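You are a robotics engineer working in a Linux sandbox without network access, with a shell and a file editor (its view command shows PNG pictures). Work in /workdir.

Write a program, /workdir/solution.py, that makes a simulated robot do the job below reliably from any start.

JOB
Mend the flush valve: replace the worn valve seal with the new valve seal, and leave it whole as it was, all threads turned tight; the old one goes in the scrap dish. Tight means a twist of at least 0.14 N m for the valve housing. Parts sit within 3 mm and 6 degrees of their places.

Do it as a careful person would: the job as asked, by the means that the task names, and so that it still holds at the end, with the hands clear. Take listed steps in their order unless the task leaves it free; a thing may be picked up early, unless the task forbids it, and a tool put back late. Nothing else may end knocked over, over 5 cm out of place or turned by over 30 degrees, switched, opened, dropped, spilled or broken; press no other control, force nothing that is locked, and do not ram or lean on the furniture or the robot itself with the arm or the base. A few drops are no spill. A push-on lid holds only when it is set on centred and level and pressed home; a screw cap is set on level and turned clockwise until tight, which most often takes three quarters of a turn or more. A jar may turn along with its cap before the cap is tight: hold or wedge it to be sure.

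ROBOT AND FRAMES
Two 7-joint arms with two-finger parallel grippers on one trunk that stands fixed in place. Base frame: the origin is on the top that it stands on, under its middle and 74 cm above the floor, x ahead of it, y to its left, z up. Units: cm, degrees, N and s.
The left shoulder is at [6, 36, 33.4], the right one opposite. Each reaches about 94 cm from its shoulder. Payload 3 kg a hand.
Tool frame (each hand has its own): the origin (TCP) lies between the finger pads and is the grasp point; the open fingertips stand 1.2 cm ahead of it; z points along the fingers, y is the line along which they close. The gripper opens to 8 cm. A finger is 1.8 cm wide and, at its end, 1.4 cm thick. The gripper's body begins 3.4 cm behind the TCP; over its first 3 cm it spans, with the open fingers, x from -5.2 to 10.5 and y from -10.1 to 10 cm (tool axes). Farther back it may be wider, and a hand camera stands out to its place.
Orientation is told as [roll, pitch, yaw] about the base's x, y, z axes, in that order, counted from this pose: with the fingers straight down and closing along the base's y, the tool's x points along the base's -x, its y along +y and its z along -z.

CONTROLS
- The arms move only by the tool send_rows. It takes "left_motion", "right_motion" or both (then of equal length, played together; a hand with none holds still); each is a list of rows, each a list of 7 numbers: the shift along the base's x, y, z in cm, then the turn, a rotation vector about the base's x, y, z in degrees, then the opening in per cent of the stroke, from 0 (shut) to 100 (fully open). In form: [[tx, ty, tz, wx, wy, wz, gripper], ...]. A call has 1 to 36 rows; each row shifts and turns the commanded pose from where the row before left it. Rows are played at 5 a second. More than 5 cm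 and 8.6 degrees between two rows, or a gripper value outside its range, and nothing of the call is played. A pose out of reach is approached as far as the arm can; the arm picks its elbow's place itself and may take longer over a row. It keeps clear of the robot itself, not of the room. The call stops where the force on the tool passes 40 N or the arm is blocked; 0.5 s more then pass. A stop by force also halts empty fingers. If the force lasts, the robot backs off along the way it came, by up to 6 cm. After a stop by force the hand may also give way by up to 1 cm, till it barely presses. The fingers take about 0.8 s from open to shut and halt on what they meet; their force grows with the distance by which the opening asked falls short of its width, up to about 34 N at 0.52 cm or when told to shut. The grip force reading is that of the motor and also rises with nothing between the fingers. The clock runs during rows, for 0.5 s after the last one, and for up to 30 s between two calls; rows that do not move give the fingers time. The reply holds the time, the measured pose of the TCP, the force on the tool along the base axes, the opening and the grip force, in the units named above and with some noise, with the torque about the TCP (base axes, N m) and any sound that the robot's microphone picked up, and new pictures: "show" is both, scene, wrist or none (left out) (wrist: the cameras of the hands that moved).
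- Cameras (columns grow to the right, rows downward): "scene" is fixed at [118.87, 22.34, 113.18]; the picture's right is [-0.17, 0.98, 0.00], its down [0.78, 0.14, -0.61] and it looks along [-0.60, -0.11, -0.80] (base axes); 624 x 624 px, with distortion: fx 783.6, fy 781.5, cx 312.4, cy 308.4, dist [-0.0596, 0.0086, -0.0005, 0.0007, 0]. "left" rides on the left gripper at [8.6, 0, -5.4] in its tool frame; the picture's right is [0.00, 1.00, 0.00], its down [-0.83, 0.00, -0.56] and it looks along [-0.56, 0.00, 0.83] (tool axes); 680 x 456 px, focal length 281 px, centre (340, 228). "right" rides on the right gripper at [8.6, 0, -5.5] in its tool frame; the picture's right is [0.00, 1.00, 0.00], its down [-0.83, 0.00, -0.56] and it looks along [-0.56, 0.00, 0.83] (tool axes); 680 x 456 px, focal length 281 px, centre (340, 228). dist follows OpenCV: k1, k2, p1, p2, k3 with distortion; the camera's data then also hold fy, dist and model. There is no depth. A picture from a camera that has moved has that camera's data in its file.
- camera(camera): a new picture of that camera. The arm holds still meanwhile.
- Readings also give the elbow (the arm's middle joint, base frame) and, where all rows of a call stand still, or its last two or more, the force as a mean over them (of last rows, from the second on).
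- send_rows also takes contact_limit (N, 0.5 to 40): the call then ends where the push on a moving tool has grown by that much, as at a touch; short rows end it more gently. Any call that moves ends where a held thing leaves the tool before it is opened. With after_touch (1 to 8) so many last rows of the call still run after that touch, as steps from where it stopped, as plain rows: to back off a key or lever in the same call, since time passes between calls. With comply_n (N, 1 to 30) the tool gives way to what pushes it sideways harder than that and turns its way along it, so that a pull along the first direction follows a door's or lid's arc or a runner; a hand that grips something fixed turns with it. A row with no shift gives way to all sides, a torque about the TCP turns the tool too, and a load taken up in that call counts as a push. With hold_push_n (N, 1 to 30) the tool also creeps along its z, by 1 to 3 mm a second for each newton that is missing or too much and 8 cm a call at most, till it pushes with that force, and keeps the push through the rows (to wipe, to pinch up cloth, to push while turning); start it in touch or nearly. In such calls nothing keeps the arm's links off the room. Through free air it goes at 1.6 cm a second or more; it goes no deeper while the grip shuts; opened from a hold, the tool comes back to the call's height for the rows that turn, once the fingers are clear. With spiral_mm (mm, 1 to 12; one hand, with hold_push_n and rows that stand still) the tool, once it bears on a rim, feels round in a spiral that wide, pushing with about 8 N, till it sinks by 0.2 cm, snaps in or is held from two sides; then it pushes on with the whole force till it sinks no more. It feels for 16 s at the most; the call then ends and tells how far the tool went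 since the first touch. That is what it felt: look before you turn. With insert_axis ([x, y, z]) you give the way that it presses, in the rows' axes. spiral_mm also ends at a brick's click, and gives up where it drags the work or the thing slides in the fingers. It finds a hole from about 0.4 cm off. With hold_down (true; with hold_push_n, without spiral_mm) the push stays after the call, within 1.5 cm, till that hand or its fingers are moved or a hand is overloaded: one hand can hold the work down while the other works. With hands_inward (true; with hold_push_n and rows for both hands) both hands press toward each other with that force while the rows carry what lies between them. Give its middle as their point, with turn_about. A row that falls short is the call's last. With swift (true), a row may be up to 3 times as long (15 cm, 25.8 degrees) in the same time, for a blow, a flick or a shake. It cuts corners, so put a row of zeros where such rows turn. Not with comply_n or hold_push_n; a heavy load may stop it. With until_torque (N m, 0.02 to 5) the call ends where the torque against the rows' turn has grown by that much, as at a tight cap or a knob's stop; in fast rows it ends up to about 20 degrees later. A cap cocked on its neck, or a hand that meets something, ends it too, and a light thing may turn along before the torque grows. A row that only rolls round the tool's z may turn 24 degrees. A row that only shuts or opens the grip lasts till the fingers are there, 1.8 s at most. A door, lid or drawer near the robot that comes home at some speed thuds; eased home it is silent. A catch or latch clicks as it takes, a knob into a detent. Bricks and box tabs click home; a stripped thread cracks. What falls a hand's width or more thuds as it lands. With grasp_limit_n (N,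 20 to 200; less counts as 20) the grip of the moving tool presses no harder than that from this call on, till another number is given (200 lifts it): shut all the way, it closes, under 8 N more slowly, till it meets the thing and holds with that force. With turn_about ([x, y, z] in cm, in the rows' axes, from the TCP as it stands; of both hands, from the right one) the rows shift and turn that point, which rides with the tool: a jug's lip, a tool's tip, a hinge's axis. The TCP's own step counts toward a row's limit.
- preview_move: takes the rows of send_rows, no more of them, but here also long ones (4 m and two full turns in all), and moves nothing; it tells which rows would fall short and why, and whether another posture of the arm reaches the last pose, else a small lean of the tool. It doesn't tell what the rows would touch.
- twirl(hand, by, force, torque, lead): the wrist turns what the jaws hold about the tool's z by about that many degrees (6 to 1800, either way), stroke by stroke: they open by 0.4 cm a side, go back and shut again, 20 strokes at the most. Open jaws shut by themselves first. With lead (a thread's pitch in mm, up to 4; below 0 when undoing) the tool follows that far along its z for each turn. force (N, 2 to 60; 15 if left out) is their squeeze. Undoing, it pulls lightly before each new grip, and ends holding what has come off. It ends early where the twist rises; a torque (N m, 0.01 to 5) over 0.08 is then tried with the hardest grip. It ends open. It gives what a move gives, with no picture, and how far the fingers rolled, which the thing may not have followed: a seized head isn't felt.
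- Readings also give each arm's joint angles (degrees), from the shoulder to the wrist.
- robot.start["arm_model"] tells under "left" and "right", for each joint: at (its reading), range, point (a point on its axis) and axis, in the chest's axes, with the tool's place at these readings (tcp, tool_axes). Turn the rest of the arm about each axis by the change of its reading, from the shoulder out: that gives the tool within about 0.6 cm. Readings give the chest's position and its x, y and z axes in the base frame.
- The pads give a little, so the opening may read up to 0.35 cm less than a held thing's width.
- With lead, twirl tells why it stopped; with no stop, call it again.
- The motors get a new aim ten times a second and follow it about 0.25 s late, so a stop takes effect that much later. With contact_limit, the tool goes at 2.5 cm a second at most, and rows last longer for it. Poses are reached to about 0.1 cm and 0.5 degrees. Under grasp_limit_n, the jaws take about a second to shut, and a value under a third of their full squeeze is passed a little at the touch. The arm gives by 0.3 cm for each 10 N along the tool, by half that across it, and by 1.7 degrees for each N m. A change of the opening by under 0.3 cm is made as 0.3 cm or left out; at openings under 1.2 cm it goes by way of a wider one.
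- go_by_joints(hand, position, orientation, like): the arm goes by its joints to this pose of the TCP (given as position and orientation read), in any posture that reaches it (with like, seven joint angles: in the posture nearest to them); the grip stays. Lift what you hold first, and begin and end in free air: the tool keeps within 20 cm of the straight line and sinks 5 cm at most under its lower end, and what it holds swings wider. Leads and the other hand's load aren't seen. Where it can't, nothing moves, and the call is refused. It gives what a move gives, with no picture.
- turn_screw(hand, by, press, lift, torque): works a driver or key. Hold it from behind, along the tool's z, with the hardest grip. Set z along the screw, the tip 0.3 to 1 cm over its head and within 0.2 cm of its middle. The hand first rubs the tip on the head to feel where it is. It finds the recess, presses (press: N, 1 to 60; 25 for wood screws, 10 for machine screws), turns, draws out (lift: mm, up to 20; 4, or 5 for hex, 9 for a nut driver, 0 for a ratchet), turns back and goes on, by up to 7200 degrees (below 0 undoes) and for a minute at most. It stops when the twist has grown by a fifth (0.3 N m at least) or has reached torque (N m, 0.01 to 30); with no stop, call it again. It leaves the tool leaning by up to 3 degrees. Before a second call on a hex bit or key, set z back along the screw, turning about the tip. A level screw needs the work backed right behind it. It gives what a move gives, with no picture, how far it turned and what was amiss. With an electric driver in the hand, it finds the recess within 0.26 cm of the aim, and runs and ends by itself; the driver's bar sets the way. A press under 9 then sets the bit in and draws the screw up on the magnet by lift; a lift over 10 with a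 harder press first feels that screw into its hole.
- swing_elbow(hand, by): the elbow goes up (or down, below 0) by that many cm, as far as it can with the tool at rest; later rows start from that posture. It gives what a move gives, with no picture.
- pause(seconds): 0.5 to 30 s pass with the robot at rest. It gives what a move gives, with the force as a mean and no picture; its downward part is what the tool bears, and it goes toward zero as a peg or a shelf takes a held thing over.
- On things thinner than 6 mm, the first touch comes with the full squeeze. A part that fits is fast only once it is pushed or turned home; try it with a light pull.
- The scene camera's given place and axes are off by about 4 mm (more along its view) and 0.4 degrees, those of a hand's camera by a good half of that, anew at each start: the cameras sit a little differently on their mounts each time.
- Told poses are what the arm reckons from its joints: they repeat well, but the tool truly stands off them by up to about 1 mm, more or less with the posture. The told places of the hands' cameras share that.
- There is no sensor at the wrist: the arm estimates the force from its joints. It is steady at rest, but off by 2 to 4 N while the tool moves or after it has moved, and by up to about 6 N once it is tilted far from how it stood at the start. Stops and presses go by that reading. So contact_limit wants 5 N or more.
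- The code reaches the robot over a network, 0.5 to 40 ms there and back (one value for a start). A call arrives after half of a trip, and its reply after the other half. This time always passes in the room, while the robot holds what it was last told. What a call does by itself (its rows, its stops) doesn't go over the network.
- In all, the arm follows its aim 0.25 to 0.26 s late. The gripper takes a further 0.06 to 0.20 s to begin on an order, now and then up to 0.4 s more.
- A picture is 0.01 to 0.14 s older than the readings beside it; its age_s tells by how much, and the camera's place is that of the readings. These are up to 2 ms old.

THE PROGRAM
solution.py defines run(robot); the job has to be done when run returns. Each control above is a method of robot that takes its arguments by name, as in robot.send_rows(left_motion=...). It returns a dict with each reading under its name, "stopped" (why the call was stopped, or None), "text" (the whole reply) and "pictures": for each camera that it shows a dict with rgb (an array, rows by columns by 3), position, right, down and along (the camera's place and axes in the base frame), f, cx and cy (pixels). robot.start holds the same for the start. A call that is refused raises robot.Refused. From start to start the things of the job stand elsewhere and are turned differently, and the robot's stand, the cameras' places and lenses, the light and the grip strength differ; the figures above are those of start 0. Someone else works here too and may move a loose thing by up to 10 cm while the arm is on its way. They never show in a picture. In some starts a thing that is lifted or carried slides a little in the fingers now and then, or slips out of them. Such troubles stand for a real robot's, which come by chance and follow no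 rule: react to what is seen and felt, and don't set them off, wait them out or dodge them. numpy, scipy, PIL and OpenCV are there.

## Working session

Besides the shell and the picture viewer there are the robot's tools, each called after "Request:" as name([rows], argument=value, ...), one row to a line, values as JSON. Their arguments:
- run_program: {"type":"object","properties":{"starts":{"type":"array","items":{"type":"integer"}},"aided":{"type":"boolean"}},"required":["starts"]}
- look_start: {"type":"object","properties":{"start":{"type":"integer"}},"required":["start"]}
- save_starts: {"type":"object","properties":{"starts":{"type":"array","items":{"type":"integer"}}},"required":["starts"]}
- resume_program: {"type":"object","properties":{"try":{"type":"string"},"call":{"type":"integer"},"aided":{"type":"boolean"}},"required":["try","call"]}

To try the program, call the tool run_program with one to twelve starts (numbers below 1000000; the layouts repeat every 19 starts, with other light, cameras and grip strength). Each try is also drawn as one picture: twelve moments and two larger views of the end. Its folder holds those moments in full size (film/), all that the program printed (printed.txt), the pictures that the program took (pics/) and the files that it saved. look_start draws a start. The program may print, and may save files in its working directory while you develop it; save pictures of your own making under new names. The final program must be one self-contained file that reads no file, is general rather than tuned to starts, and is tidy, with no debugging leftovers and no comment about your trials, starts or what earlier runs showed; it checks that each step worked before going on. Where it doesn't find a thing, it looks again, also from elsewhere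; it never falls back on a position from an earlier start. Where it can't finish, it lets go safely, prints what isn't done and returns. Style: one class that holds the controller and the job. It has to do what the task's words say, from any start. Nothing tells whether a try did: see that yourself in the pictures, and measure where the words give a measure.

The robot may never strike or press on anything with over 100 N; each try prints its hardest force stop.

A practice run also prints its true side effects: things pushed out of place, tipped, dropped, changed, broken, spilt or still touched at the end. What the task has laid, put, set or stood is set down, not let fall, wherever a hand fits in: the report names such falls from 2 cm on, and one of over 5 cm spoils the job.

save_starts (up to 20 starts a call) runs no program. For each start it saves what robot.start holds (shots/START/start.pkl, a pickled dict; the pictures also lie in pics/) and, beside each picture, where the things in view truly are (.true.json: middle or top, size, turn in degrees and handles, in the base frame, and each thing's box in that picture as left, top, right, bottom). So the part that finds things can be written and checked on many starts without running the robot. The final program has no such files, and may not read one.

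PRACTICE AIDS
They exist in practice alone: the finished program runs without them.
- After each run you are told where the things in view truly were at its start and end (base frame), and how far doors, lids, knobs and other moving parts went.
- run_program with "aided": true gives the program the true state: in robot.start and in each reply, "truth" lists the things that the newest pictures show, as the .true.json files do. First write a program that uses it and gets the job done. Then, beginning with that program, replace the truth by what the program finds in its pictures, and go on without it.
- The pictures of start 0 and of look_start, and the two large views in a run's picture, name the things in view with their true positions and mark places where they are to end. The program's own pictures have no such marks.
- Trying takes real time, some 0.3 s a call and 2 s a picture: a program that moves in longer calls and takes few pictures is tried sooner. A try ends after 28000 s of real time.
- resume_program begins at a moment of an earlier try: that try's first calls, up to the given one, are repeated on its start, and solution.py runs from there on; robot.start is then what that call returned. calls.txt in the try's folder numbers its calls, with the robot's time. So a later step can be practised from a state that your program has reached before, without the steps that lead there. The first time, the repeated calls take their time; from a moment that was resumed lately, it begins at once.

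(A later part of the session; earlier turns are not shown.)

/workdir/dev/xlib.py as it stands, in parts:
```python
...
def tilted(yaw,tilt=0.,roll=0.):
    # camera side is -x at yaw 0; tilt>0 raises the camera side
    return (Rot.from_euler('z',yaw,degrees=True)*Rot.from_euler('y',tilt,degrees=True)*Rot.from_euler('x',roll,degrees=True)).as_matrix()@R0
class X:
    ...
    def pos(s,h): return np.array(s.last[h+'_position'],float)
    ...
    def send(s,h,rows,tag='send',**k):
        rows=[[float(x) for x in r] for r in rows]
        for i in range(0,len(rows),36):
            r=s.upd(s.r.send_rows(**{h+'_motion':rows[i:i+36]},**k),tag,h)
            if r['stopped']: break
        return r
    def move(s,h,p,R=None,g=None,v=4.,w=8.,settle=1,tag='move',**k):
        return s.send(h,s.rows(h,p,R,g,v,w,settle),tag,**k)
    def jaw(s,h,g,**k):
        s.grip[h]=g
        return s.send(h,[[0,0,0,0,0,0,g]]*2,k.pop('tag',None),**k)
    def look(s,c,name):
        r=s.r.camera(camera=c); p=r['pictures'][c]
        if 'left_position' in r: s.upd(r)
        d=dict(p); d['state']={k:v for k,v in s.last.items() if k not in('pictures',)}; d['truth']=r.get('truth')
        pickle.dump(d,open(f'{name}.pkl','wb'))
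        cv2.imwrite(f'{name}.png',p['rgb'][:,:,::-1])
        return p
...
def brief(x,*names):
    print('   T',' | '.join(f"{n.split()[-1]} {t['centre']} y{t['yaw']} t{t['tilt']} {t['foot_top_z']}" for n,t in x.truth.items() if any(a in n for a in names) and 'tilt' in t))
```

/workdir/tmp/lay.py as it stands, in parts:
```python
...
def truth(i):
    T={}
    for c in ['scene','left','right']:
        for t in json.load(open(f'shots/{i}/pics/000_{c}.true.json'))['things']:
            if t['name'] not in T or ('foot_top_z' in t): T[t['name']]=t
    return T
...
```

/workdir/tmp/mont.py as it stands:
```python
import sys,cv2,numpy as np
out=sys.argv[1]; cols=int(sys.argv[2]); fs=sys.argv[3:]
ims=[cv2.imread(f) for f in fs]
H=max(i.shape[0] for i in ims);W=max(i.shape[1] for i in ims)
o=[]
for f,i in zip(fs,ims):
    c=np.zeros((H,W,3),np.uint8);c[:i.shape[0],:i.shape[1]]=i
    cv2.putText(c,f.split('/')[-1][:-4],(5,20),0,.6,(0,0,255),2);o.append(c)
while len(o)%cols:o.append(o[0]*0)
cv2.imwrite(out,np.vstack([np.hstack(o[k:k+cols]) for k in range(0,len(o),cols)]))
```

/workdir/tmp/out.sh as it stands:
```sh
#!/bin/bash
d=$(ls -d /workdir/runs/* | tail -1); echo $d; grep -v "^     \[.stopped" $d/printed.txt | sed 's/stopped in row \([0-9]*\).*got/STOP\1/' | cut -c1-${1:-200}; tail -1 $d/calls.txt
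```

Request:
resume_program(try="runs/012_start16", call=234, aided=true)

```text
start 16: the program ran to its end; ended at 366 s after 28 calls; force stops 0; side effects: none; picture: runs/013_start16/film.png
truly, at the start (base frame, cm): valve base middle [49.8, -15.3, 6.9], turned 46.0 degrees; new valve seal middle [39.6, -35.1, 1.1], turned 62.0 degrees; valve housing middle [49.8, -15.3, 7.3], turned 46.0 degrees; flush button middle [49.8, -15.3, 13.4], turned 46.0 degrees; scrap dish top [46.8, 24.8, 0.4], turned -105.0 degrees; spares tray middle [39.6, -35.1, 0.6], turned 62.0 degrees; scrap dish middle [46.8, 24.8, 1.1], turned 75.0 degrees; valve leaflet middle [22.7, 5.3, 13.3], turned 97.0 degrees
truly, at the end (base frame, cm): valve base middle [49.9, -14.7, 6.9], turned 50.0 degrees; new valve seal middle [49.9, -14.7, 10.9], turned 73.0 degrees; valve plunger middle [66.0, -22.0, 3.2], turned 52.0 degrees; valve float middle [66.0, -22.0, 1.8], turned 52.0 degrees; valve housing middle [66.0, -8.0, 5.1], turned 45.0 degrees; flush button middle [58.0, -31.9, 1.0], turned 46.0 degrees; worn valve seal middle [46.9, 25.1, 1.1], turned 45.0 degrees; scrap dish top [46.8, 24.8, 0.4], turned -105.0 degrees; spares tray middle [39.6, -35.1, 0.6], turned 62.0 degrees; valve leaflet middle [22.7, 5.3, 13.3], turned 97.0 degrees; scrap dish middle [46.8, 24.8, 1.1], turned 75.0 degrees
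, -15.8, 139.3, 4.9, 31.5, 22.2]
send t 349.8 stop None [50.29, -14.75, 13.85] [0.0, -0.1, 0.0] [1.0, -0.9, 8.6] [0.0, 0.17, 0.09] 4.28 39.3 [41.8, 10.0, -15.7, 139.2, 5.1, 31.2, 22.0]
   T base [49.9, -14.8, 6.9] y50.0 t0 [0.0, 13.8] | seal [49.9, -14.7, 13.3] y73.0 t1 [12.5, 14.0]
send t 351.1 stop None [50.28, -14.73, 13.65] [0.0, -0.1, 0.0] [0.2, -1.1, 9.5] [0.01, 0.11, 0.12] 4.28 38.7 [41.8, 10.3, -15.6, 139.2, 5.3, 30.9, 21.9]
send t 352.4 stop None [50.28, -14.67, 13.42] [0.0, -0.1, 0.0] [0.2, -0.8, 9.1] [-0.02, 0.07, 0.11] 4.28 39.7 [41.7, 10.7, -15.5, 139.2, 5.5, 30.5, 21.8]
send t 353.8 stop None [50.31, -14.69, 13.12] [0.0, -0.1, 0.0] [1.8, 0.6, 8.2] [-0.03, 0.05, 0.13] 4.28 39.4 [41.6, 11.1, -15.4, 139.3, 5.7, 30.0, 21.6]
send t 355.1 stop None [50.3, -14.69, 12.9] [0.0, -0.1, 0.0] [0.9, 1.8, 8.0] [-0.01, 0.08, 0.18] 4.28 39.5 [41.6, 11.4, -15.2, 139.2, 6.0, 29.8, 21.4]
   T base [49.9, -14.7, 6.9] y50.0 t0 [0.0, 13.8] | seal [49.9, -14.7, 12.3] y73.0 t1 [11.6, 13.1]
send t 356.4 stop None [50.3, -14.66, 12.6] [0.0, 0.0, 0.0] [0.1, 1.0, 7.7] [-0.06, 0.1, 0.11] 4.28 39.2 [41.5, 11.9, -15.1, 139.1, 6.2, 29.5, 21.2]
send t 357.8 stop None [50.28, -14.7, 12.38] [0.0, 0.0, 0.0] [-0.8, 0.4, 7.4] [0.0, 0.06, 0.11] 4.28 39.0 [41.4, 12.2, -15.0, 139.2, 6.4, 29.2, 21.1]
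send t 359.1 stop None [50.33, -14.68, 12.1] [0.0, 0.0, 0.1] [-0.3, 0.3, 7.4] [0.03, 0.03, 0.14] 4.28 39.1 [41.3, 12.6, -14.9, 139.1, 6.6, 28.8, 20.9]
send t 360.4 stop None [50.29, -14.69, 11.96] [0.0, -0.1, 0.1] [0.0, 1.2, 8.0] [0.06, 0.02, 0.16] 4.28 39.2 [41.2, 12.8, -14.8, 139.2, 6.7, 28.5, 20.8]
   T base [49.9, -14.7, 6.9] y50.0 t0 [0.0, 13.8] | seal [49.9, -14.7, 11.4] y73.0 t1 [10.6, 12.1]
send t 361.8 stop None [50.36, -14.68, 11.71] [0.0, -0.1, 0.1] [0.0, 1.6, 7.6] [0.03, 0.0, 0.16] 4.28 39.1 [41.1, 13.2, -14.6, 139.1, 7.0, 28.1, 20.7]
send t 363.1 stop None [50.29, -14.68, 11.55] [0.0, -0.1, 0.0] [1.1, 0.6, 7.9] [0.02, -0.01, 0.16] 4.28 39.2 [41.1, 13.4, -14.6, 139.2, 7.1, 27.9, 20.6]
   T base [49.9, -14.7, 6.9] y50.0 t0 [0.0, 13.8] | seal [49.9, -14.7, 10.9] y73.0 t1 [10.2, 11.7]
jaw t 364.7 stop None [50.28, -14.68, 11.54] [0.0, -0.1, 0.1] [-0.1, 0.3, -0.7] [0.04, -0.06, 0.16] 5.58 0.0 [41.1, 13.4, -14.6, 139.2, 7.0, 27.9, 20.7]
move t 365.8 stop None [50.14, -14.82, 19.08] [0.0, -0.2, 0.0] [0.4, 0.0, 1.1] [-0.04, 0.0, 0.01] 5.58 0.0 [41.7, 2.8, -16.0, 138.7, 1.1, 38.5, 24.8]
   T base [49.9, -14.7, 6.9] y50.0 t0 [0.0, 13.8] | seal [49.9, -14.7, 10.9] y73.0 t1 [10.2, 11.7]
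```

```bash
cd /workdir; tmp/out.sh 150 | head -14; python tmp/mont.py tmp/m.png 2 runs/012_start16/l_50.png runs/012_start16/l_0.png runs/013_start16/m2.png runs/013_start16/m3.png
```

```text
/workdir/runs/013_start16
   T base [49.8, -14.9, 6.9] y50.0 t0 [0.0, 13.8] | seal [49.9, -14.8, 15.7] y74.0 t1 [15.0, 16.5]
move t 339.1 stop None [50.14, -14.78, 15.36] [-0.2, 0.1, 0.0] [-1.2, 0.6, -1.1] [-0.02, -0.16, 0.14] 4.28 38.6 [42.3, 7.7, -16.3, 139.3, 3.7, 33.5, 2
send t 340.4 stop None [50.14, -14.79, 15.12] [-0.2, 0.1, 0.0] [-0.7, 1.0, -1.0] [-0.08, -0.12, 0.13] 4.28 39.3 [42.2, 8.1, -16.2, 139.3, 3.9, 33.1, 2
send t 341.8 stop None [50.12, -14.78, 14.93] [-0.2, 0.1, 0.0] [-0.7, 0.9, -0.9] [-0.07, -0.08, 0.13] 4.28 38.8 [42.2, 8.4, -16.1, 139.3, 4.1, 32.8, 2
send t 343.1 stop None [50.16, -14.77, 14.83] [-0.1, 0.1, 0.0] [-2.0, -0.2, 4.3] [-0.07, -0.05, 0.11] 4.28 38.6 [42.1, 8.5, -16.1, 139.3, 4.2, 32.7, 2
send t 344.4 stop None [50.23, -14.78, 14.79] [-0.2, 0.1, 0.0] [-2.8, -1.0, 8.5] [-0.1, 0.0, 0.11] 4.28 38.8 [42.1, 8.7, -16.1, 139.2, 4.2, 32.7, 22.7
   T base [49.9, -14.9, 6.9] y50.0 t0 [0.0, 13.8] | seal [49.8, -14.8, 14.2] y73.0 t1 [13.5, 14.9]
send t 345.8 stop None [50.26, -14.75, 14.47] [0.0, -0.1, 0.0] [1.2, -0.1, 5.8] [-0.01, 0.01, 0.11] 4.28 39.3 [42.0, 9.1, -15.9, 139.3, 4.6, 32.0, 22.
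send t 347.1 stop None [50.27, -14.73, 14.29] [0.0, 0.0, 0.0] [-1.5, 0.3, 7.5] [0.05, 0.09, 0.12] 4.28 38.8 [42.0, 9.4, -15.8, 139.2, 4.8, 31.8, 22.2]
send t 348.4 stop None [50.25, -14.72, 14.14] [0.0, -0.1, 0.0] [0.8, -1.1, 9.3] [0.02, 0.16, 0.13] 4.28 39.0 [41.9, 9.6, -15.8, 139.3, 4.9, 31.5, 22.2
send t 349.8 stop None [50.29, -14.75, 13.85] [0.0, -0.1, 0.0] [1.0, -0.9, 8.6] [0.0, 0.17, 0.09] 4.28 39.3 [41.8, 10.0, -15.7, 139.2, 5.1, 31.2, 22.0
   T base [49.9, -14.8, 6.9] y50.0 t0 [0.0, 13.8] | seal [49.9, -14.7, 13.3] y73.0 t1 [12.5, 14.0]
send t 351.1 stop None [50.28, -14.73, 13.65] [0.0, -0.1, 0.0] [0.2, -1.1, 9.5] [0.01, 0.11, 0.12] 4.28 38.7 [41.8, 10.3, -15.6, 139.2, 5.3, 30.9, 21.
```

View /workdir/tmp/m.png

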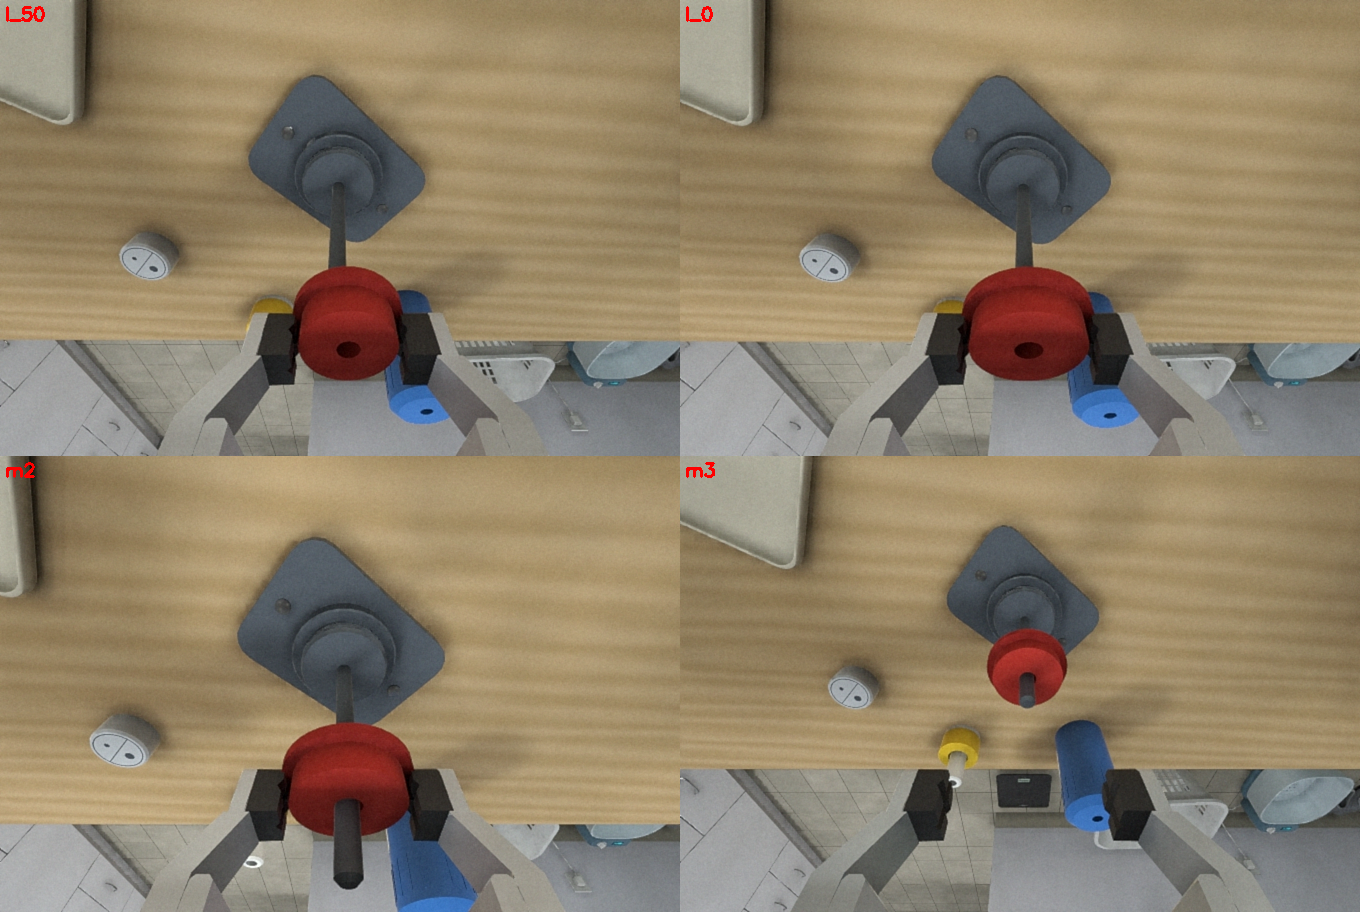

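```bash
cd /workdir; tail -1 runs/013_start16/calls.txt; cat > dev/e12.py <<'EOF'
def run(robot):
    x=X(robot); h='right'; o='left'
    x.grip={'left':60,'right':70}
    N=dict(tag=None)
    P=np.array([66,-22,0.]); R=tilted(0)
    x.move(h,P+[0,0,22],R,g=50,**N); x.move(h,P+[0,0,12],**N); x.look(h,'n0'); brief(x,'plunger','float')
    x.move(h,P+[0,0,6.1],v=1); x.look(h,'n1'); x.jaw(h,0,tag='jaw'); x.move(h,P+[0,0,22],v=2);x.look(h,'n2'); brief(x,'plunger','float')
    V=np.array([49.9,-14.7,0])
    x.move(h,V+[0,0,22],v=3);x.look(h,'n3'); brief(x,'plunger','float','base')
    for d in [0.5,0.4,0.3,0.2,0.1,0.0]:
        off=np.array(x.truth['valve plunger']['centre'])-x.pos(h); off[2]=0
        V=np.array(x.truth['valve base']['centre'])*[1,1,0]
        print('=== offset',d,off)
        x.move(h,V-off+[0,d,20.6],v=2,**N)
        x.move(h,V-off+[0,d,20.6],v=2)
        r=x.move(h,V-off+[0,d,18.6],v=.2,contact_limit=6)
        x.look(h,'n_%d'%(d*100)); brief(x,'base','plunger')
        if not r['stopped']: break
        x.move(h,x.pos(h)+[0,0,1.5],v=1,**N)
        x.look(h,'n_%db'%(d*100)); brief(x,'base','plunger')
    for i in range(10):
        r=x.send(h,[[0,0,-.2,0,0,0,0]]*5+[[0]*7]*2,contact_limit=25)
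        if r['stopped']: break
    x.look(h,'n4'); brief(x,'base','plunger','new','float')
EOF
cat dev/xlib.py dev/e12.py > solution.py
```

```text
262 365.8 s camera
```

Request:
resume_program(try="runs/013_start16", call=262, aided=true)

```text
start 16: the program ran to its end; ended at 419 s after 48 calls; force stops 0; side effects: fv plunger is still touched; picture: runs/014_start16/film.png
truly, at the start (base frame, cm): valve base middle [49.8, -15.3, 6.9], turned 46.0 degrees; new valve seal middle [39.6, -35.1, 1.1], turned 62.0 degrees; valve housing middle [49.8, -15.3, 7.3], turned 46.0 degrees; flush button middle [49.8, -15.3, 13.4], turned 46.0 degrees; scrap dish top [46.8, 24.8, 0.4], turned -105.0 degrees; spares tray middle [39.6, -35.1, 0.6], turned 62.0 degrees; scrap dish middle [46.8, 24.8, 1.1], turned 75.0 degrees; valve leaflet middle [22.7, 5.3, 13.3], turned 97.0 degrees
truly, at the end (base frame, cm): valve base middle [50.0, -14.7, 6.9], turned 50.0 degrees; new valve seal middle [50.0, -14.6, 4.1], turned 73.0 degrees; valve plunger middle [50.1, -14.7, 8.0], turned 52.0 degrees; valve float middle [50.0, -14.7, 6.6], turned 52.0 degrees; valve housing middle [66.0, -8.0, 5.1], turned 45.0 degrees; flush button middle [58.0, -31.9, 1.0], turned 46.0 degrees; worn valve seal middle [46.9, 25.1, 1.1], turned 45.0 degrees; scrap dish top [46.8, 24.8, 0.4], turned -105.0 degrees; spares tray middle [39.6, -35.1, 0.6], turned 62.0 degrees; valve leaflet middle [22.7, 5.3, 13.3], turned 97.0 degrees; scrap dish middle [46.8, 24.8, 1.1], turned 75.0 degrees
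| plunger [49.9, -14.5, 16.8] y52.0 t0 [13.5, 20.0]
   T base [49.9, -14.7, 6.9] y50.0 t0 [0.0, 13.8] | plunger [49.8, -14.4, 18.3] y52.0 t0 [15.1, 21.5]
=== offset 0.1 [-0.03  0.02  0.  ]
move t 398.5 stop None [49.94, -14.61, 20.61] [-0.1, 0.2, 0.0] [-0.2, 0.5, -1.1] [-0.01, -0.07, 0.07] 1.73 38.5 [38.4, 0.8, -12.5, 138.1, 0.3, 41.3, 25.7]
move t 401.4 stop None [49.92, -14.63, 18.57] [-0.1, 0.2, 0.0] [-0.2, 0.8, -0.5] [0.02, -0.06, -0.05] 1.73 39.0 [38.2, 3.3, -12.2, 138.9, 1.1, 38.2, 25.1]
   T base [49.9, -14.7, 6.9] y50.0 t0 [0.0, 13.8] | plunger [49.9, -14.7, 15.7] y52.0 t0 [12.5, 18.9]
send t 403.4 stop None [49.91, -14.65, 17.7] [0.0, 0.1, 0.0] [-0.4, 0.6, 2.0] [0.02, -0.11, -0.07] 1.73 38.9 [38.1, 4.3, -12.1, 139.1, 1.6, 36.8, 24.7]
send t 405.3 stop None [50.02, -14.67, 16.99] [0.0, 0.1, 0.0] [-1.1, 0.0, 7.7] [0.13, -0.14, 0.05] 1.73 39.1 [38.0, 5.3, -12.0, 139.2, 2.0, 35.6, 24.4]
send t 407.2 stop None [50.0, -14.66, 15.99] [0.1, 0.1, 0.0] [-0.9, 0.3, 8.0] [0.03, -0.04, 0.07] 1.73 38.8 [37.8, 6.6, -11.8, 139.4, 2.6, 34.1, 24.0]
send t 409.2 stop None [50.01, -14.65, 15.02] [0.1, 0.0, 0.0] [-0.3, -0.1, 8.3] [0.05, -0.07, -0.01] 1.73 38.8 [37.7, 8.0, -11.6, 139.6, 3.1, 32.7, 23.7]
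send t 411.1 stop None [50.0, -14.64, 13.95] [-0.1, 0.2, 0.0] [-2.6, -0.4, 8.1] [0.03, -0.12, -0.04] 1.73 39.0 [37.5, 9.5, -11.3, 139.5, 3.6, 31.5, 23.3]
send t 413.0 stop None [49.95, -14.64, 12.93] [0.0, -0.1, 0.0] [0.9, -0.5, 6.6] [0.11, -0.18, 0.0] 1.73 38.8 [37.4, 10.8, -11.0, 139.8, 4.1, 29.6, 23.0]
send t 414.9 stop None [49.99, -14.64, 11.93] [0.0, -0.1, 0.0] [0.7, 0.2, 6.8] [0.01, -0.07, 0.02] 1.73 38.7 [37.1, 12.3, -10.7, 139.7, 4.8, 28.2, 22.5]
send t 416.8 stop None [49.98, -14.66, 10.99] [0.0, -0.1, 0.0] [0.0, 1.0, 6.7] [-0.05, -0.16, 0.02] 1.73 38.7 [36.9, 13.7, -10.3, 139.7, 5.4, 26.9, 22.1]
send t 418.7 stop stopped in row 7 (right hand): the force on the tool changed by as much as was asked; the commanded pose now lies on the row's line, as far along as the tool got [50.05, -14.67, 10.9] [0.0, -0.2, -0.1] [-0.5, 0.8, 1.0] [-0.12, -0.15, 0.05] 1.73 39.5 [36.8, 13.9, -10.3, 139.6, 5.3, 26.6, 22.1]
     ["stopped in row 7 (right hand): the force on the tool changed by as much as was asked; the commanded pose now lies on the row's line, as far along as the tool got"]
   T base [50.0, -14.7, 6.9] y50.0 t0 [0.0, 13.8] | seal [50.0, -14.6, 4.1] y73.0 t0 [3.4, 4.8] | plunger [50.1, -14.7, 8.0] y52.0 t0 [4.8, 11.2] | float [50.0, -14.7, 6.6] y52.0 t0 [5.3, 7.9]
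```

```bash
cd /workdir; tmp/out.sh 150 | head -32; python tmp/mont.py tmp/m.png 2 runs/014_start16/n0.png runs/014_start16/n1.png runs/014_start16/n3.png runs/014_start16/n4.png; tail -1 runs/014_start16/calls.txt
```

```text
/workdir/runs/014_start16
   T plunger [66.0, -22.0, 3.2] y52.0 t0 [0.0, 6.4] | float [66.0, -22.0, 1.8] y52.0 t0 [0.5, 3.1]
move t 370.9 stop None [66.01, -21.92, 6.11] [-0.1, 0.2, 0.0] [-0.9, -1.5, 0.9] [0.19, -0.22, 0.11] 3.98 0.1 [28.0, 36.5, -14.8, 111.1, 15.5, 34.5, 3.
jaw t 372.2 stop None [66.01, -21.91, 6.11] [-0.1, 0.2, 0.0] [-0.8, -1.5, 1.0] [0.21, -0.22, 0.11] 1.73 39.0 [28.0, 36.5, -14.8, 111.2, 15.5, 34.5, 3.
move t 374.5 stop None [66.0, -21.99, 22.03] [-0.1, 0.2, 0.0] [-0.9, -0.1, -1.5] [0.0, -0.27, -0.05] 1.73 39.2 [30.6, 19.7, -18.7, 110.5, 7.9, 51.3, 7
   T plunger [66.0, -22.0, 19.2] y52.0 t0 [15.9, 22.4] | float [66.0, -22.0, 17.8] y52.0 t0 [16.4, 19.1]
move t 376.5 stop None [49.9, -14.78, 21.98] [-0.1, 0.2, 0.0] [-0.1, -0.1, -0.9] [0.2, -0.11, 0.01] 1.73 39.1 [39.6, -0.8, -13.8, 137.8, -0.3, 43.3, 2
   T base [49.9, -14.7, 6.9] y50.0 t0 [0.0, 13.8] | plunger [49.9, -14.8, 19.1] y52.0 t0 [15.9, 22.3] | float [49.9, -14.8, 17.7] y52.0 t0 [16.4, 19.0
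=== offset 0.5 [ 0.   -0.02  0.  ]
move t 378.4 stop None [49.94, -14.25, 20.59] [-0.1, 0.2, 0.0] [-0.7, 0.7, -1.1] [-0.01, -0.1, 0.13] 1.73 38.9 [39.8, 1.1, -13.4, 137.8, 0.4, 41.3, 26
move t 380.2 stop STOP6 [49.94, -14.23, 19.87] [-0.1, 0.2, 0.0] [-0.2, 0.6, 0.0] [0.0, -0.1, 0.06] 1.73 39.1 [39.6, 2.0, -13.2, 138.1, 0.7, 40.3, 25.8
   T base [49.9, -14.7, 6.9] y50.0 t0 [0.0, 13.8] | plunger [49.9, -14.2, 17.0] y52.0 t0 [13.8, 20.2]
   T base [49.9, -14.7, 6.9] y50.0 t0 [0.0, 13.8] | plunger [49.9, -14.2, 18.5] y52.0 t0 [15.3, 21.7]
=== offset 0.4 [-0.02  0.04  0.  ]
move t 383.3 stop None [49.95, -14.37, 20.54] [-0.1, 0.2, 0.0] [-0.3, 0.3, -0.3] [0.11, -0.06, 0.08] 1.73 39.0 [39.4, 1.1, -13.2, 137.9, 0.4, 41.2, 25
move t 385.2 stop STOP7 [49.93, -14.4, 19.78] [-0.1, 0.2, 0.0] [-0.3, 0.2, -0.2] [0.08, -0.13, 0.14] 1.73 39.7 [39.2, 2.0, -13.0, 138.2, 0.7, 40.1, 25
   T base [49.9, -14.7, 6.9] y50.0 t0 [0.0, 13.8] | plunger [49.9, -14.4, 16.9] y52.0 t0 [13.7, 20.1]
   T base [49.9, -14.7, 6.9] y50.0 t0 [0.0, 13.8] | plunger [50.0, -14.4, 18.4] y52.0 t0 [15.2, 21.6]
=== offset 0.3 [ 0.03 -0.04  0.  ]
move t 388.3 stop None [49.94, -14.36, 20.57] [-0.1, 0.2, 0.0] [-0.1, -0.4, -1.4] [0.14, -0.09, 0.1] 1.73 38.5 [39.1, 1.0, -12.9, 137.9, 0.3, 41.3, 25
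move t 390.2 stop STOP7 [49.92, -14.43, 19.75] [-0.1, 0.2, 0.0] [0.4, -0.4, 0.2] [0.15, -0.05, 0.06] 1.73 38.8 [38.9, 2.0, -12.7, 138.3, 0.6, 40.0, 25
   T base [49.9, -14.7, 6.9] y50.0 t0 [0.0, 13.8] | plunger [49.9, -14.4, 16.9] y52.0 t0 [13.7, 20.1]
   T base [49.9, -14.7, 6.9] y50.0 t0 [0.0, 13.8] | plunger [49.9, -14.4, 18.4] y52.0 t0 [15.1, 21.6]
=== offset 0.2 [ 0.06 -0.03  0.  ]
move t 393.3 stop None [49.87, -14.49, 20.62] [-0.1, 0.2, 0.0] [0.3, 0.0, -0.9] [0.17, -0.02, 0.0] 1.73 39.4 [38.8, 0.8, -12.7, 138.1, 0.3, 41.3, 25.9
move t 395.4 stop STOP8 [49.91, -14.51, 19.64] [-0.1, 0.2, 0.0] [0.6, -0.6, 0.2] [0.1, 0.03, 0.01] 1.73 38.7 [38.6, 2.0, -12.5, 138.5, 0.6, 39.8, 25.6
   T base [49.9, -14.7, 6.9] y50.0 t0 [0.0, 13.8] | plunger [49.9, -14.5, 16.8] y52.0 t0 [13.5, 20.0]
   T base [49.9, -14.7, 6.9] y50.0 t0 [0.0, 13.8] | plunger [49.8, -14.4, 18.3] y52.0 t0 [15.1, 21.5]
=== offset 0.1 [-0.03  0.02  0.  ]
move t 398.5 stop None [49.94, -14.61, 20.61] [-0.1, 0.2, 0.0] [-0.2, 0.5, -1.1] [-0.01, -0.07, 0.07] 1.73 38.5 [38.4, 0.8, -12.5, 138.1, 0.3, 41.3, 2
move t 401.4 stop None [49.92, -14.63, 18.57] [-0.1, 0.2, 0.0] [-0.2, 0.8, -0.5] [0.02, -0.06, -0.05] 1.73 39.0 [38.2, 3.3, -12.2, 138.9, 1.1, 38.2, 2
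   T base [49.9, -14.7, 6.9] y50.0 t0 [0.0, 13.8] | plunger [49.9, -14.7, 15.7] y52.0 t0 [12.5, 18.9]
310 418.7 s camera
```

View /workdir/tmp/m.png

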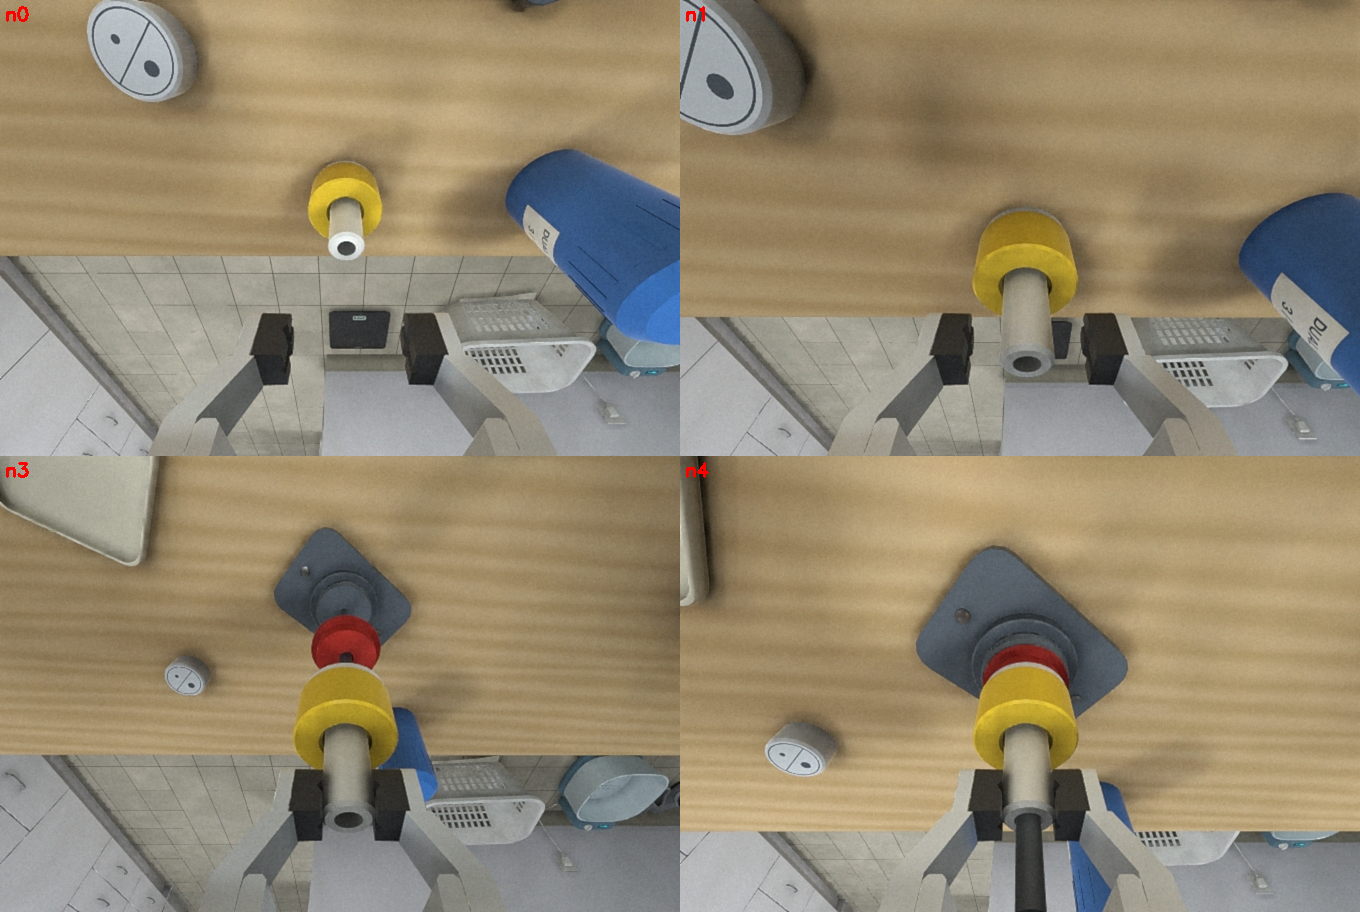

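```bash
cd /workdir; cat dev/e5.py; cat > dev/e13.py <<'EOF'
def run(robot):
    x=X(robot); h='right'; o='left'
    x.grip={'left':60,'right':0}
    N=dict(tag=None)
    x.jaw(h,50); x.move(h,x.pos(h)+[0,0,12],g=100,**N); x.look(h,'o0'); brief(x,'base','plunger','float','new')
    P=np.array([66,-8,0.]); R=tilted(0)
    x.move(h,P+[0,0,23],R,**N); x.move(h,P+[0,0,15],**N); x.look(h,'o1'); brief(x,'housing')
    x.move(h,P+[0,0,8.8],v=1); x.look(h,'o2'); x.jaw(h,0,tag='jaw'); x.move(h,P+[0,0,25],v=2);x.look(h,'o3'); brief(x,'housing')
    V=np.array([50,-14.7,0])
    x.move(h,V+[0,0,25],v=3);x.look(h,'o4'); brief(x,'housing','base')
    for d in [0.4,0.3,0.2,0.1,0.0]:
        off=np.array(x.truth['valve housing']['centre'])-x.pos(h); off[2]=0
        V=np.array(x.truth['valve base']['centre'])*[1,1,0]
        print('=== offset',d,off)
        x.move(h,V-off+[0,d,19],v=2,**N)
        x.move(h,V-off+[0,d,19],v=2)
        r=x.move(h,V-off+[0,d,11],v=.4,contact_limit=6)
        x.look(h,'o_%d'%(d*100)); brief(x,'base','housing')
        if x.pos(h)[2]<11.7: break
        x.move(h,[*x.pos(h)[:2],19],v=1,**N)
        x.look(h,'o_%db'%(d*100)); brief(x,'base','housing')
EOF
cat dev/xlib.py dev/e13.py > solution.py
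```

```text
def run(robot):
    x=X(robot); h='right'; o='left'
    x.grip={'left':100,'right':0}
    for k in range(10):
        x.jaw(h,85)
        x.move(h,[49.85,-15.3,11.6],tilted(30),w=8.5,tag=None)
        x.jaw(h,0)
        x.send(h,[[0,0,0,0,0,0,0]]*2+[[0,0,0,0,0,15,0]]*6+[[0]*7]*2,hold_push_n=8)
        x.send(h,[[0,0,.4,0,0,0,0]]*2+[[0]*7]*3)
        x.look(o,f'f{k}'); brief(x,'base','housing')
        if x.truth['valve base']['foot_top_z'][0]<.1: break
        x.send(h,[[0,0,-.25,0,0,0,0]]*2+[[0]*7]*3,tag=None)
    p=x.pos(h)
    x.move(h,p+[0,0,4],v=1); x.look(o,'g0')
    x.move(h,p+[0,0,14],v=1); x.look(o,'g1');x.tr()
```

Request:
resume_program(try="runs/014_start16", call=310, aided=true)

```text
start 16: the program ran to its end; ended at 439 s after 17 calls; force stops 0; side effects: fv housing is still touched; picture: runs/015_start16/film.png
truly, at the start (base frame, cm): valve base middle [49.8, -15.3, 6.9], turned 46.0 degrees; new valve seal middle [39.6, -35.1, 1.1], turned 62.0 degrees; valve housing middle [49.8, -15.3, 7.3], turned 46.0 degrees; flush button middle [49.8, -15.3, 13.4], turned 46.0 degrees; scrap dish top [46.8, 24.8, 0.4], turned -105.0 degrees; spares tray middle [39.6, -35.1, 0.6], turned 62.0 degrees; scrap dish middle [46.8, 24.8, 1.1], turned 75.0 degrees; valve leaflet middle [22.7, 5.3, 13.3], turned 97.0 degrees
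truly, at the end (base frame, cm): valve base middle [50.1, -14.3, 6.9], turned 50.0 degrees; valve housing middle [50.1, -14.3, 7.9], turned 45.0 degrees; flush button middle [58.0, -31.9, 1.0], turned 46.0 degrees; worn valve seal middle [46.9, 25.1, 1.1], turned 45.0 degrees; scrap dish top [46.8, 24.8, 0.4], turned -105.0 degrees; spares tray middle [39.6, -35.1, 0.6], turned 62.0 degrees; valve leaflet middle [22.7, 5.3, 13.3], turned 97.0 degrees; scrap dish middle [46.8, 24.8, 1.1], turned 75.0 degrees
   T base [50.0, -14.7, 6.9] y50.0 t0 [0.0, 13.8] | seal [50.0, -14.6, 4.1] y73.0 t0 [3.4, 4.8] | plunger [50.0, -14.7, 8.0] y52.0 t0 [4.8, 11.2] | float [50.0, -14.7, 6.6] y52.0 t0 [5.3, 7.9]
   T housing [66.0, -8.0, 5.1] y45.0 t0 [0.0, 10.2]
move t 426.3 stop None [66.01, -7.92, 8.77] [-0.1, 0.0, 0.0] [-0.7, 0.2, 0.4] [-0.01, -0.1, 0.1] 8.0 0.1 [33.2, 38.7, -8.9, 100.6, 8.3, 41.4, 20.0]
jaw t 427.6 stop None [66.01, -7.92, 8.78] [-0.1, 0.0, 0.0] [-0.8, 0.2, 0.5] [-0.02, -0.11, 0.09] 5.5 39.1 [33.2, 38.7, -8.9, 100.6, 8.3, 41.3, 20.0]
move t 430.2 stop None [65.97, -7.97, 25.0] [-0.1, 0.0, -0.1] [0.0, -1.2, -0.9] [0.18, -0.14, 0.04] 5.5 39.1 [33.9, 24.4, -10.2, 97.6, 4.9, 58.5, 22.1]
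   T housing [66.0, -8.0, 21.3] y45.0 t0 [16.2, 26.5]
move t 432.1 stop None [49.99, -14.74, 24.91] [-0.1, 0.1, 0.0] [0.2, -0.4, -1.3] [0.17, -0.01, -0.04] 5.5 38.9 [35.6, -3.8, -9.8, 136.2, -0.9, 47.6, 26.5]
   T base [50.0, -14.7, 6.9] y50.0 t0 [0.0, 13.8] | housing [50.0, -14.7, 21.3] y45.0 t0 [16.1, 26.4]
=== offset 0.4 [0.01 0.04 0.  ]
move t 434.4 stop None [50.03, -14.32, 19.03] [-0.1, 0.0, 0.0] [-0.6, 0.6, 0.0] [-0.07, -0.16, 0.06] 5.5 38.8 [35.4, 3.0, -9.2, 138.4, 0.7, 38.8, 25.8]
move t 439.3 stop stopped in row 22 (right hand): the force on the tool changed by as much as was asked; the commanded pose now lies on the row's line, as far along as the tool got [50.06, -14.3, 11.59] [0.3, 0.0, 0.0] [-0.3, 1.1, 1.4] [-0.12, -0.03, 0.0] 5.5 38.4 [37.7, 13.1, -10.9, 139.3, 5.8, 27.8, 22.0]
     ["stopped in row 22 (right hand): the force on the tool changed by as much as was asked; the commanded pose now lies on the row's line, as far along as the tool got"]
   T base [50.1, -14.3, 6.9] y50.0 t0 [0.0, 13.8] | housing [50.1, -14.3, 7.9] y45.0 t0 [2.8, 13.0]
```

```bash
cd /workdir; tail -1 runs/015_start16/calls.txt; cat > dev/e14.py <<'EOF'
def run(robot):
    x=X(robot); h='right'; o='left'
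    x.grip={'left':60,'right':0}
    N=dict(tag=None)
    for k in range(12):
        x.send(h,[[0,0,0,0,0,0,0]]*2,hold_push_n=8,tag=None)
        r=x.send(h,[[0,0,0,0,0,-10,0]]*9+[[0]*7]*2,hold_push_n=15,until_torque=0.3)
        x.look(h,f'p{k}'); brief(x,'base','housing')
        if r['stopped']: break
        x.jaw(h,85)
        p=x.pos(h); 
        x.move(h,[50.1,-14.3,11.6],tilted(0),w=8.5,tag=None)
        x.jaw(h,0)
    print(r['text'])
EOF
cat dev/xlib.py dev/e14.py > solution.py
```

```text
327 439.3 s camera
```

Request:
resume_program(try="runs/015_start16", call=327, aided=true)

```text
start 16: the program ran to its end; ended at 525 s after 51 calls; force stops 0; side effects: fv housing is still touched; picture: runs/016_start16/film.png
truly, at the start (base frame, cm): valve base middle [49.8, -15.3, 6.9], turned 46.0 degrees; new valve seal middle [39.6, -35.1, 1.1], turned 62.0 degrees; valve housing middle [49.8, -15.3, 7.3], turned 46.0 degrees; flush button middle [49.8, -15.3, 13.4], turned 46.0 degrees; scrap dish top [46.8, 24.8, 0.4], turned -105.0 degrees; spares tray middle [39.6, -35.1, 0.6], turned 62.0 degrees; scrap dish middle [46.8, 24.8, 1.1], turned 75.0 degrees; valve leaflet middle [22.7, 5.3, 13.3], turned 97.0 degrees
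truly, at the end (base frame, cm): valve base middle [50.3, -14.5, 6.9], turned 24.0 degrees; valve housing middle [50.3, -14.5, 7.3], turned 18.0 degrees; flush button middle [58.0, -31.9, 1.0], turned 46.0 degrees; worn valve seal middle [46.9, 25.1, 1.1], turned 45.0 degrees; scrap dish top [46.8, 24.8, 0.4], turned -105.0 degrees; spares tray middle [39.6, -35.1, 0.6], turned 62.0 degrees; valve leaflet middle [22.7, 5.3, 13.3], turned 97.0 degrees; scrap dish middle [46.8, 24.8, 1.1], turned 75.0 degrees
 139.1, 11.1, 27.1, 108.2]
   T base [50.1, -14.7, 6.9] y39.0 t0 [0.0, 13.8] | housing [50.1, -14.7, 7.6] y48.0 t0 [2.5, 12.7]
send t 484.7 stop None [50.07, -14.24, 10.89] [0.2, 0.0, -89.9] [4.4, 1.5, 15.0] [-0.07, 0.08, -0.05] 5.55 39.5 [46.3, 14.7, -18.7, 139.1, 10.1, 27.1, 109.0]
   T base [50.1, -14.6, 6.9] y37.0 t0 [0.0, 13.8] | housing [50.1, -14.6, 7.5] y-42.0 t0 [2.4, 12.7]
send t 494.6 stop None [50.04, -14.38, 10.75] [-0.1, -0.3, -89.9] [3.3, 1.1, 13.3] [-0.13, 0.07, -0.05] 5.55 38.9 [45.3, 14.9, -17.9, 139.0, 9.5, 27.4, 109.3]
   T base [50.1, -14.7, 6.9] y35.0 t0 [0.0, 13.8] | housing [50.1, -14.7, 7.5] y-132.0 t0 [2.4, 12.6]
send t 504.9 stop None [50.12, -14.3, 10.83] [0.0, 0.2, -90.1] [0.7, 0.2, 14.8] [-0.05, -0.01, 0.09] 5.55 39.2 [44.1, 14.7, -16.8, 139.0, 9.6, 27.1, 109.4]
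   T base [50.1, -14.5, 6.9] y33.0 t0 [0.0, 13.8] | housing [50.1, -14.5, 7.4] y137.0 t0 [2.3, 12.5]
send t 516.1 stop None [50.15, -14.26, 10.86] [0.1, 0.0, -90.1] [5.0, -0.1, 16.6] [-0.09, 0.36, 0.07] 5.55 38.9 [43.5, 14.7, -16.2, 138.9, 8.8, 27.2, 110.0]
   T base [50.2, -14.5, 6.9] y32.0 t0 [0.0, 13.8] | housing [50.2, -14.5, 7.3] y47.0 t0 [2.2, 12.4]
send t 524.9 stop stopped in row 4 (right hand): the torque grew by the amount asked; the commanded pose is now the measured one [50.04, -14.31, 10.88] [-0.1, 0.1, -28.0] [-0.3, -0.1, 0.6] [0.02, -0.1, 0.0] 5.53 38.8 [32.4, 13.9, -5.8, 139.2, 3.1, 27.1, 52.0]
     ['stopped in row 4 (right hand): the torque grew by the amount asked; the commanded pose is now the measured one']
   T base [50.3, -14.5, 6.9] y24.0 t0 [0.0, 13.8] | housing [50.3, -14.5, 7.3] y18.0 t0 [2.2, 12.4]
clock: 524.9
left_position: [50.09, 44.95, 34.89]
left_orientation: [0.2, 0.3, 80.3]
left_force: [-1.2, -1.2, 1.0]
left_ft_torque: [0.16, -0.23, 0.06]
left_gripper_width: 4.75
left_grasp_force: 0.0
left_joint angles: [-18.4, -17.6, 6.4, 134.9, 2.4, 62.9, 66.9]
left_elbow: [4.69, 34.59, 66.0]
right_position: [50.04, -14.31, 10.88]
right_orientation: [-0.1, 0.1, -28.0]
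right_force: [-0.3, -0.1, 0.6]
right_ft_torque: [0.02, -0.1, 0.0]
right_gripper_width: 5.53
right_grasp_force: 38.8
right_joint angles: [32.4, 13.9, -5.8, 139.2, 3.1, 27.1, 52.0]
right_elbow: [19.6, -28.42, 62.1]
right joints allow a turn about the tool's z of: [110.0, -300.0]
chest position: [-0.0, 0.02, 33.38]
chest axes: [[1.0, 0.0, 0.0], [0.0, 1.0, 0.0], [0.0, 0.0, 1.0]]
stopped in row 4 (right hand): the torque grew by the amount asked; the commanded pose is now the measured one
```

```bash
cd /workdir; tmp/out.sh 140 | head -24; python tmp/mont.py tmp/m.png 2 runs/015_start16/o0.png runs/015_start16/o1.png runs/015_start16/o4.png runs/016_start16/p8.png; tail -1 runs/016_start16/calls.txt
```

```text
/workdir/runs/016_start16
send t 442.9 stop None [50.22, -14.23, 11.5] [0.3, 0.0, -89.8] [-0.8, -1.5, 14.2] [-0.16, 0.08, -0.03] 5.5 38.1 [51.7, 14.5, -24.0, 138.9, 1
   T base [50.2, -14.2, 6.9] y50.0 t0 [0.0, 13.8] | housing [50.2, -14.2, 7.8] y-45.0 t0 [2.7, 12.9]
send t 453.9 stop None [50.27, -14.3, 10.89] [0.0, -0.1, -90.1] [4.4, 2.4, 14.8] [-0.3, 0.2, 0.04] 5.58 39.0 [50.1, 15.4, -22.5, 138.6, 12.4
   T base [50.3, -14.8, 6.9] y48.0 t0 [0.0, 13.8] | housing [50.3, -14.8, 7.8] y-130.0 t0 [2.7, 12.9]
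send t 463.8 stop None [50.05, -14.25, 10.77] [0.0, 0.0, -90.3] [3.4, -0.5, 13.8] [0.06, 0.06, 0.12] 5.55 39.1 [48.8, 15.2, -21.1, 139.0, 11
   T base [50.1, -14.8, 6.9] y43.0 t0 [0.0, 13.8] | housing [50.1, -14.8, 7.7] y139.0 t0 [2.6, 12.8]
send t 474.8 stop None [50.06, -14.33, 10.86] [0.1, 0.2, -90.0] [4.8, 1.6, 14.4] [-0.18, 0.33, 0.06] 5.55 39.0 [47.2, 14.9, -19.7, 139.1, 11
   T base [50.1, -14.7, 6.9] y39.0 t0 [0.0, 13.8] | housing [50.1, -14.7, 7.6] y48.0 t0 [2.5, 12.7]
send t 484.7 stop None [50.07, -14.24, 10.89] [0.2, 0.0, -89.9] [4.4, 1.5, 15.0] [-0.07, 0.08, -0.05] 5.55 39.5 [46.3, 14.7, -18.7, 139.1, 1
   T base [50.1, -14.6, 6.9] y37.0 t0 [0.0, 13.8] | housing [50.1, -14.6, 7.5] y-42.0 t0 [2.4, 12.7]
send t 494.6 stop None [50.04, -14.38, 10.75] [-0.1, -0.3, -89.9] [3.3, 1.1, 13.3] [-0.13, 0.07, -0.05] 5.55 38.9 [45.3, 14.9, -17.9, 139.0,
   T base [50.1, -14.7, 6.9] y35.0 t0 [0.0, 13.8] | housing [50.1, -14.7, 7.5] y-132.0 t0 [2.4, 12.6]
send t 504.9 stop None [50.12, -14.3, 10.83] [0.0, 0.2, -90.1] [0.7, 0.2, 14.8] [-0.05, -0.01, 0.09] 5.55 39.2 [44.1, 14.7, -16.8, 139.0, 9.
   T base [50.1, -14.5, 6.9] y33.0 t0 [0.0, 13.8] | housing [50.1, -14.5, 7.4] y137.0 t0 [2.3, 12.5]
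send t 516.1 stop None [50.15, -14.26, 10.86] [0.1, 0.0, -90.1] [5.0, -0.1, 16.6] [-0.09, 0.36, 0.07] 5.55 38.9 [43.5, 14.7, -16.2, 138.9, 8
   T base [50.2, -14.5, 6.9] y32.0 t0 [0.0, 13.8] | housing [50.2, -14.5, 7.3] y47.0 t0 [2.2, 12.4]
send t 524.9 stop stopped in row 4 (right hand): the torque grew by the amount asked; the commanded pose is now the measured one [50.04, -14
   T base [50.3, -14.5, 6.9] y24.0 t0 [0.0, 13.8] | housing [50.3, -14.5, 7.3] y18.0 t0 [2.2, 12.4]
clock: 524.9
left_position: [50.09, 44.95, 34.89]
left_orientation: [0.2, 0.3, 80.3]
left_force: [-1.2, -1.2, 1.0]
left_ft_torque: [0.16, -0.23, 0.06]
378 524.9 s camera
```

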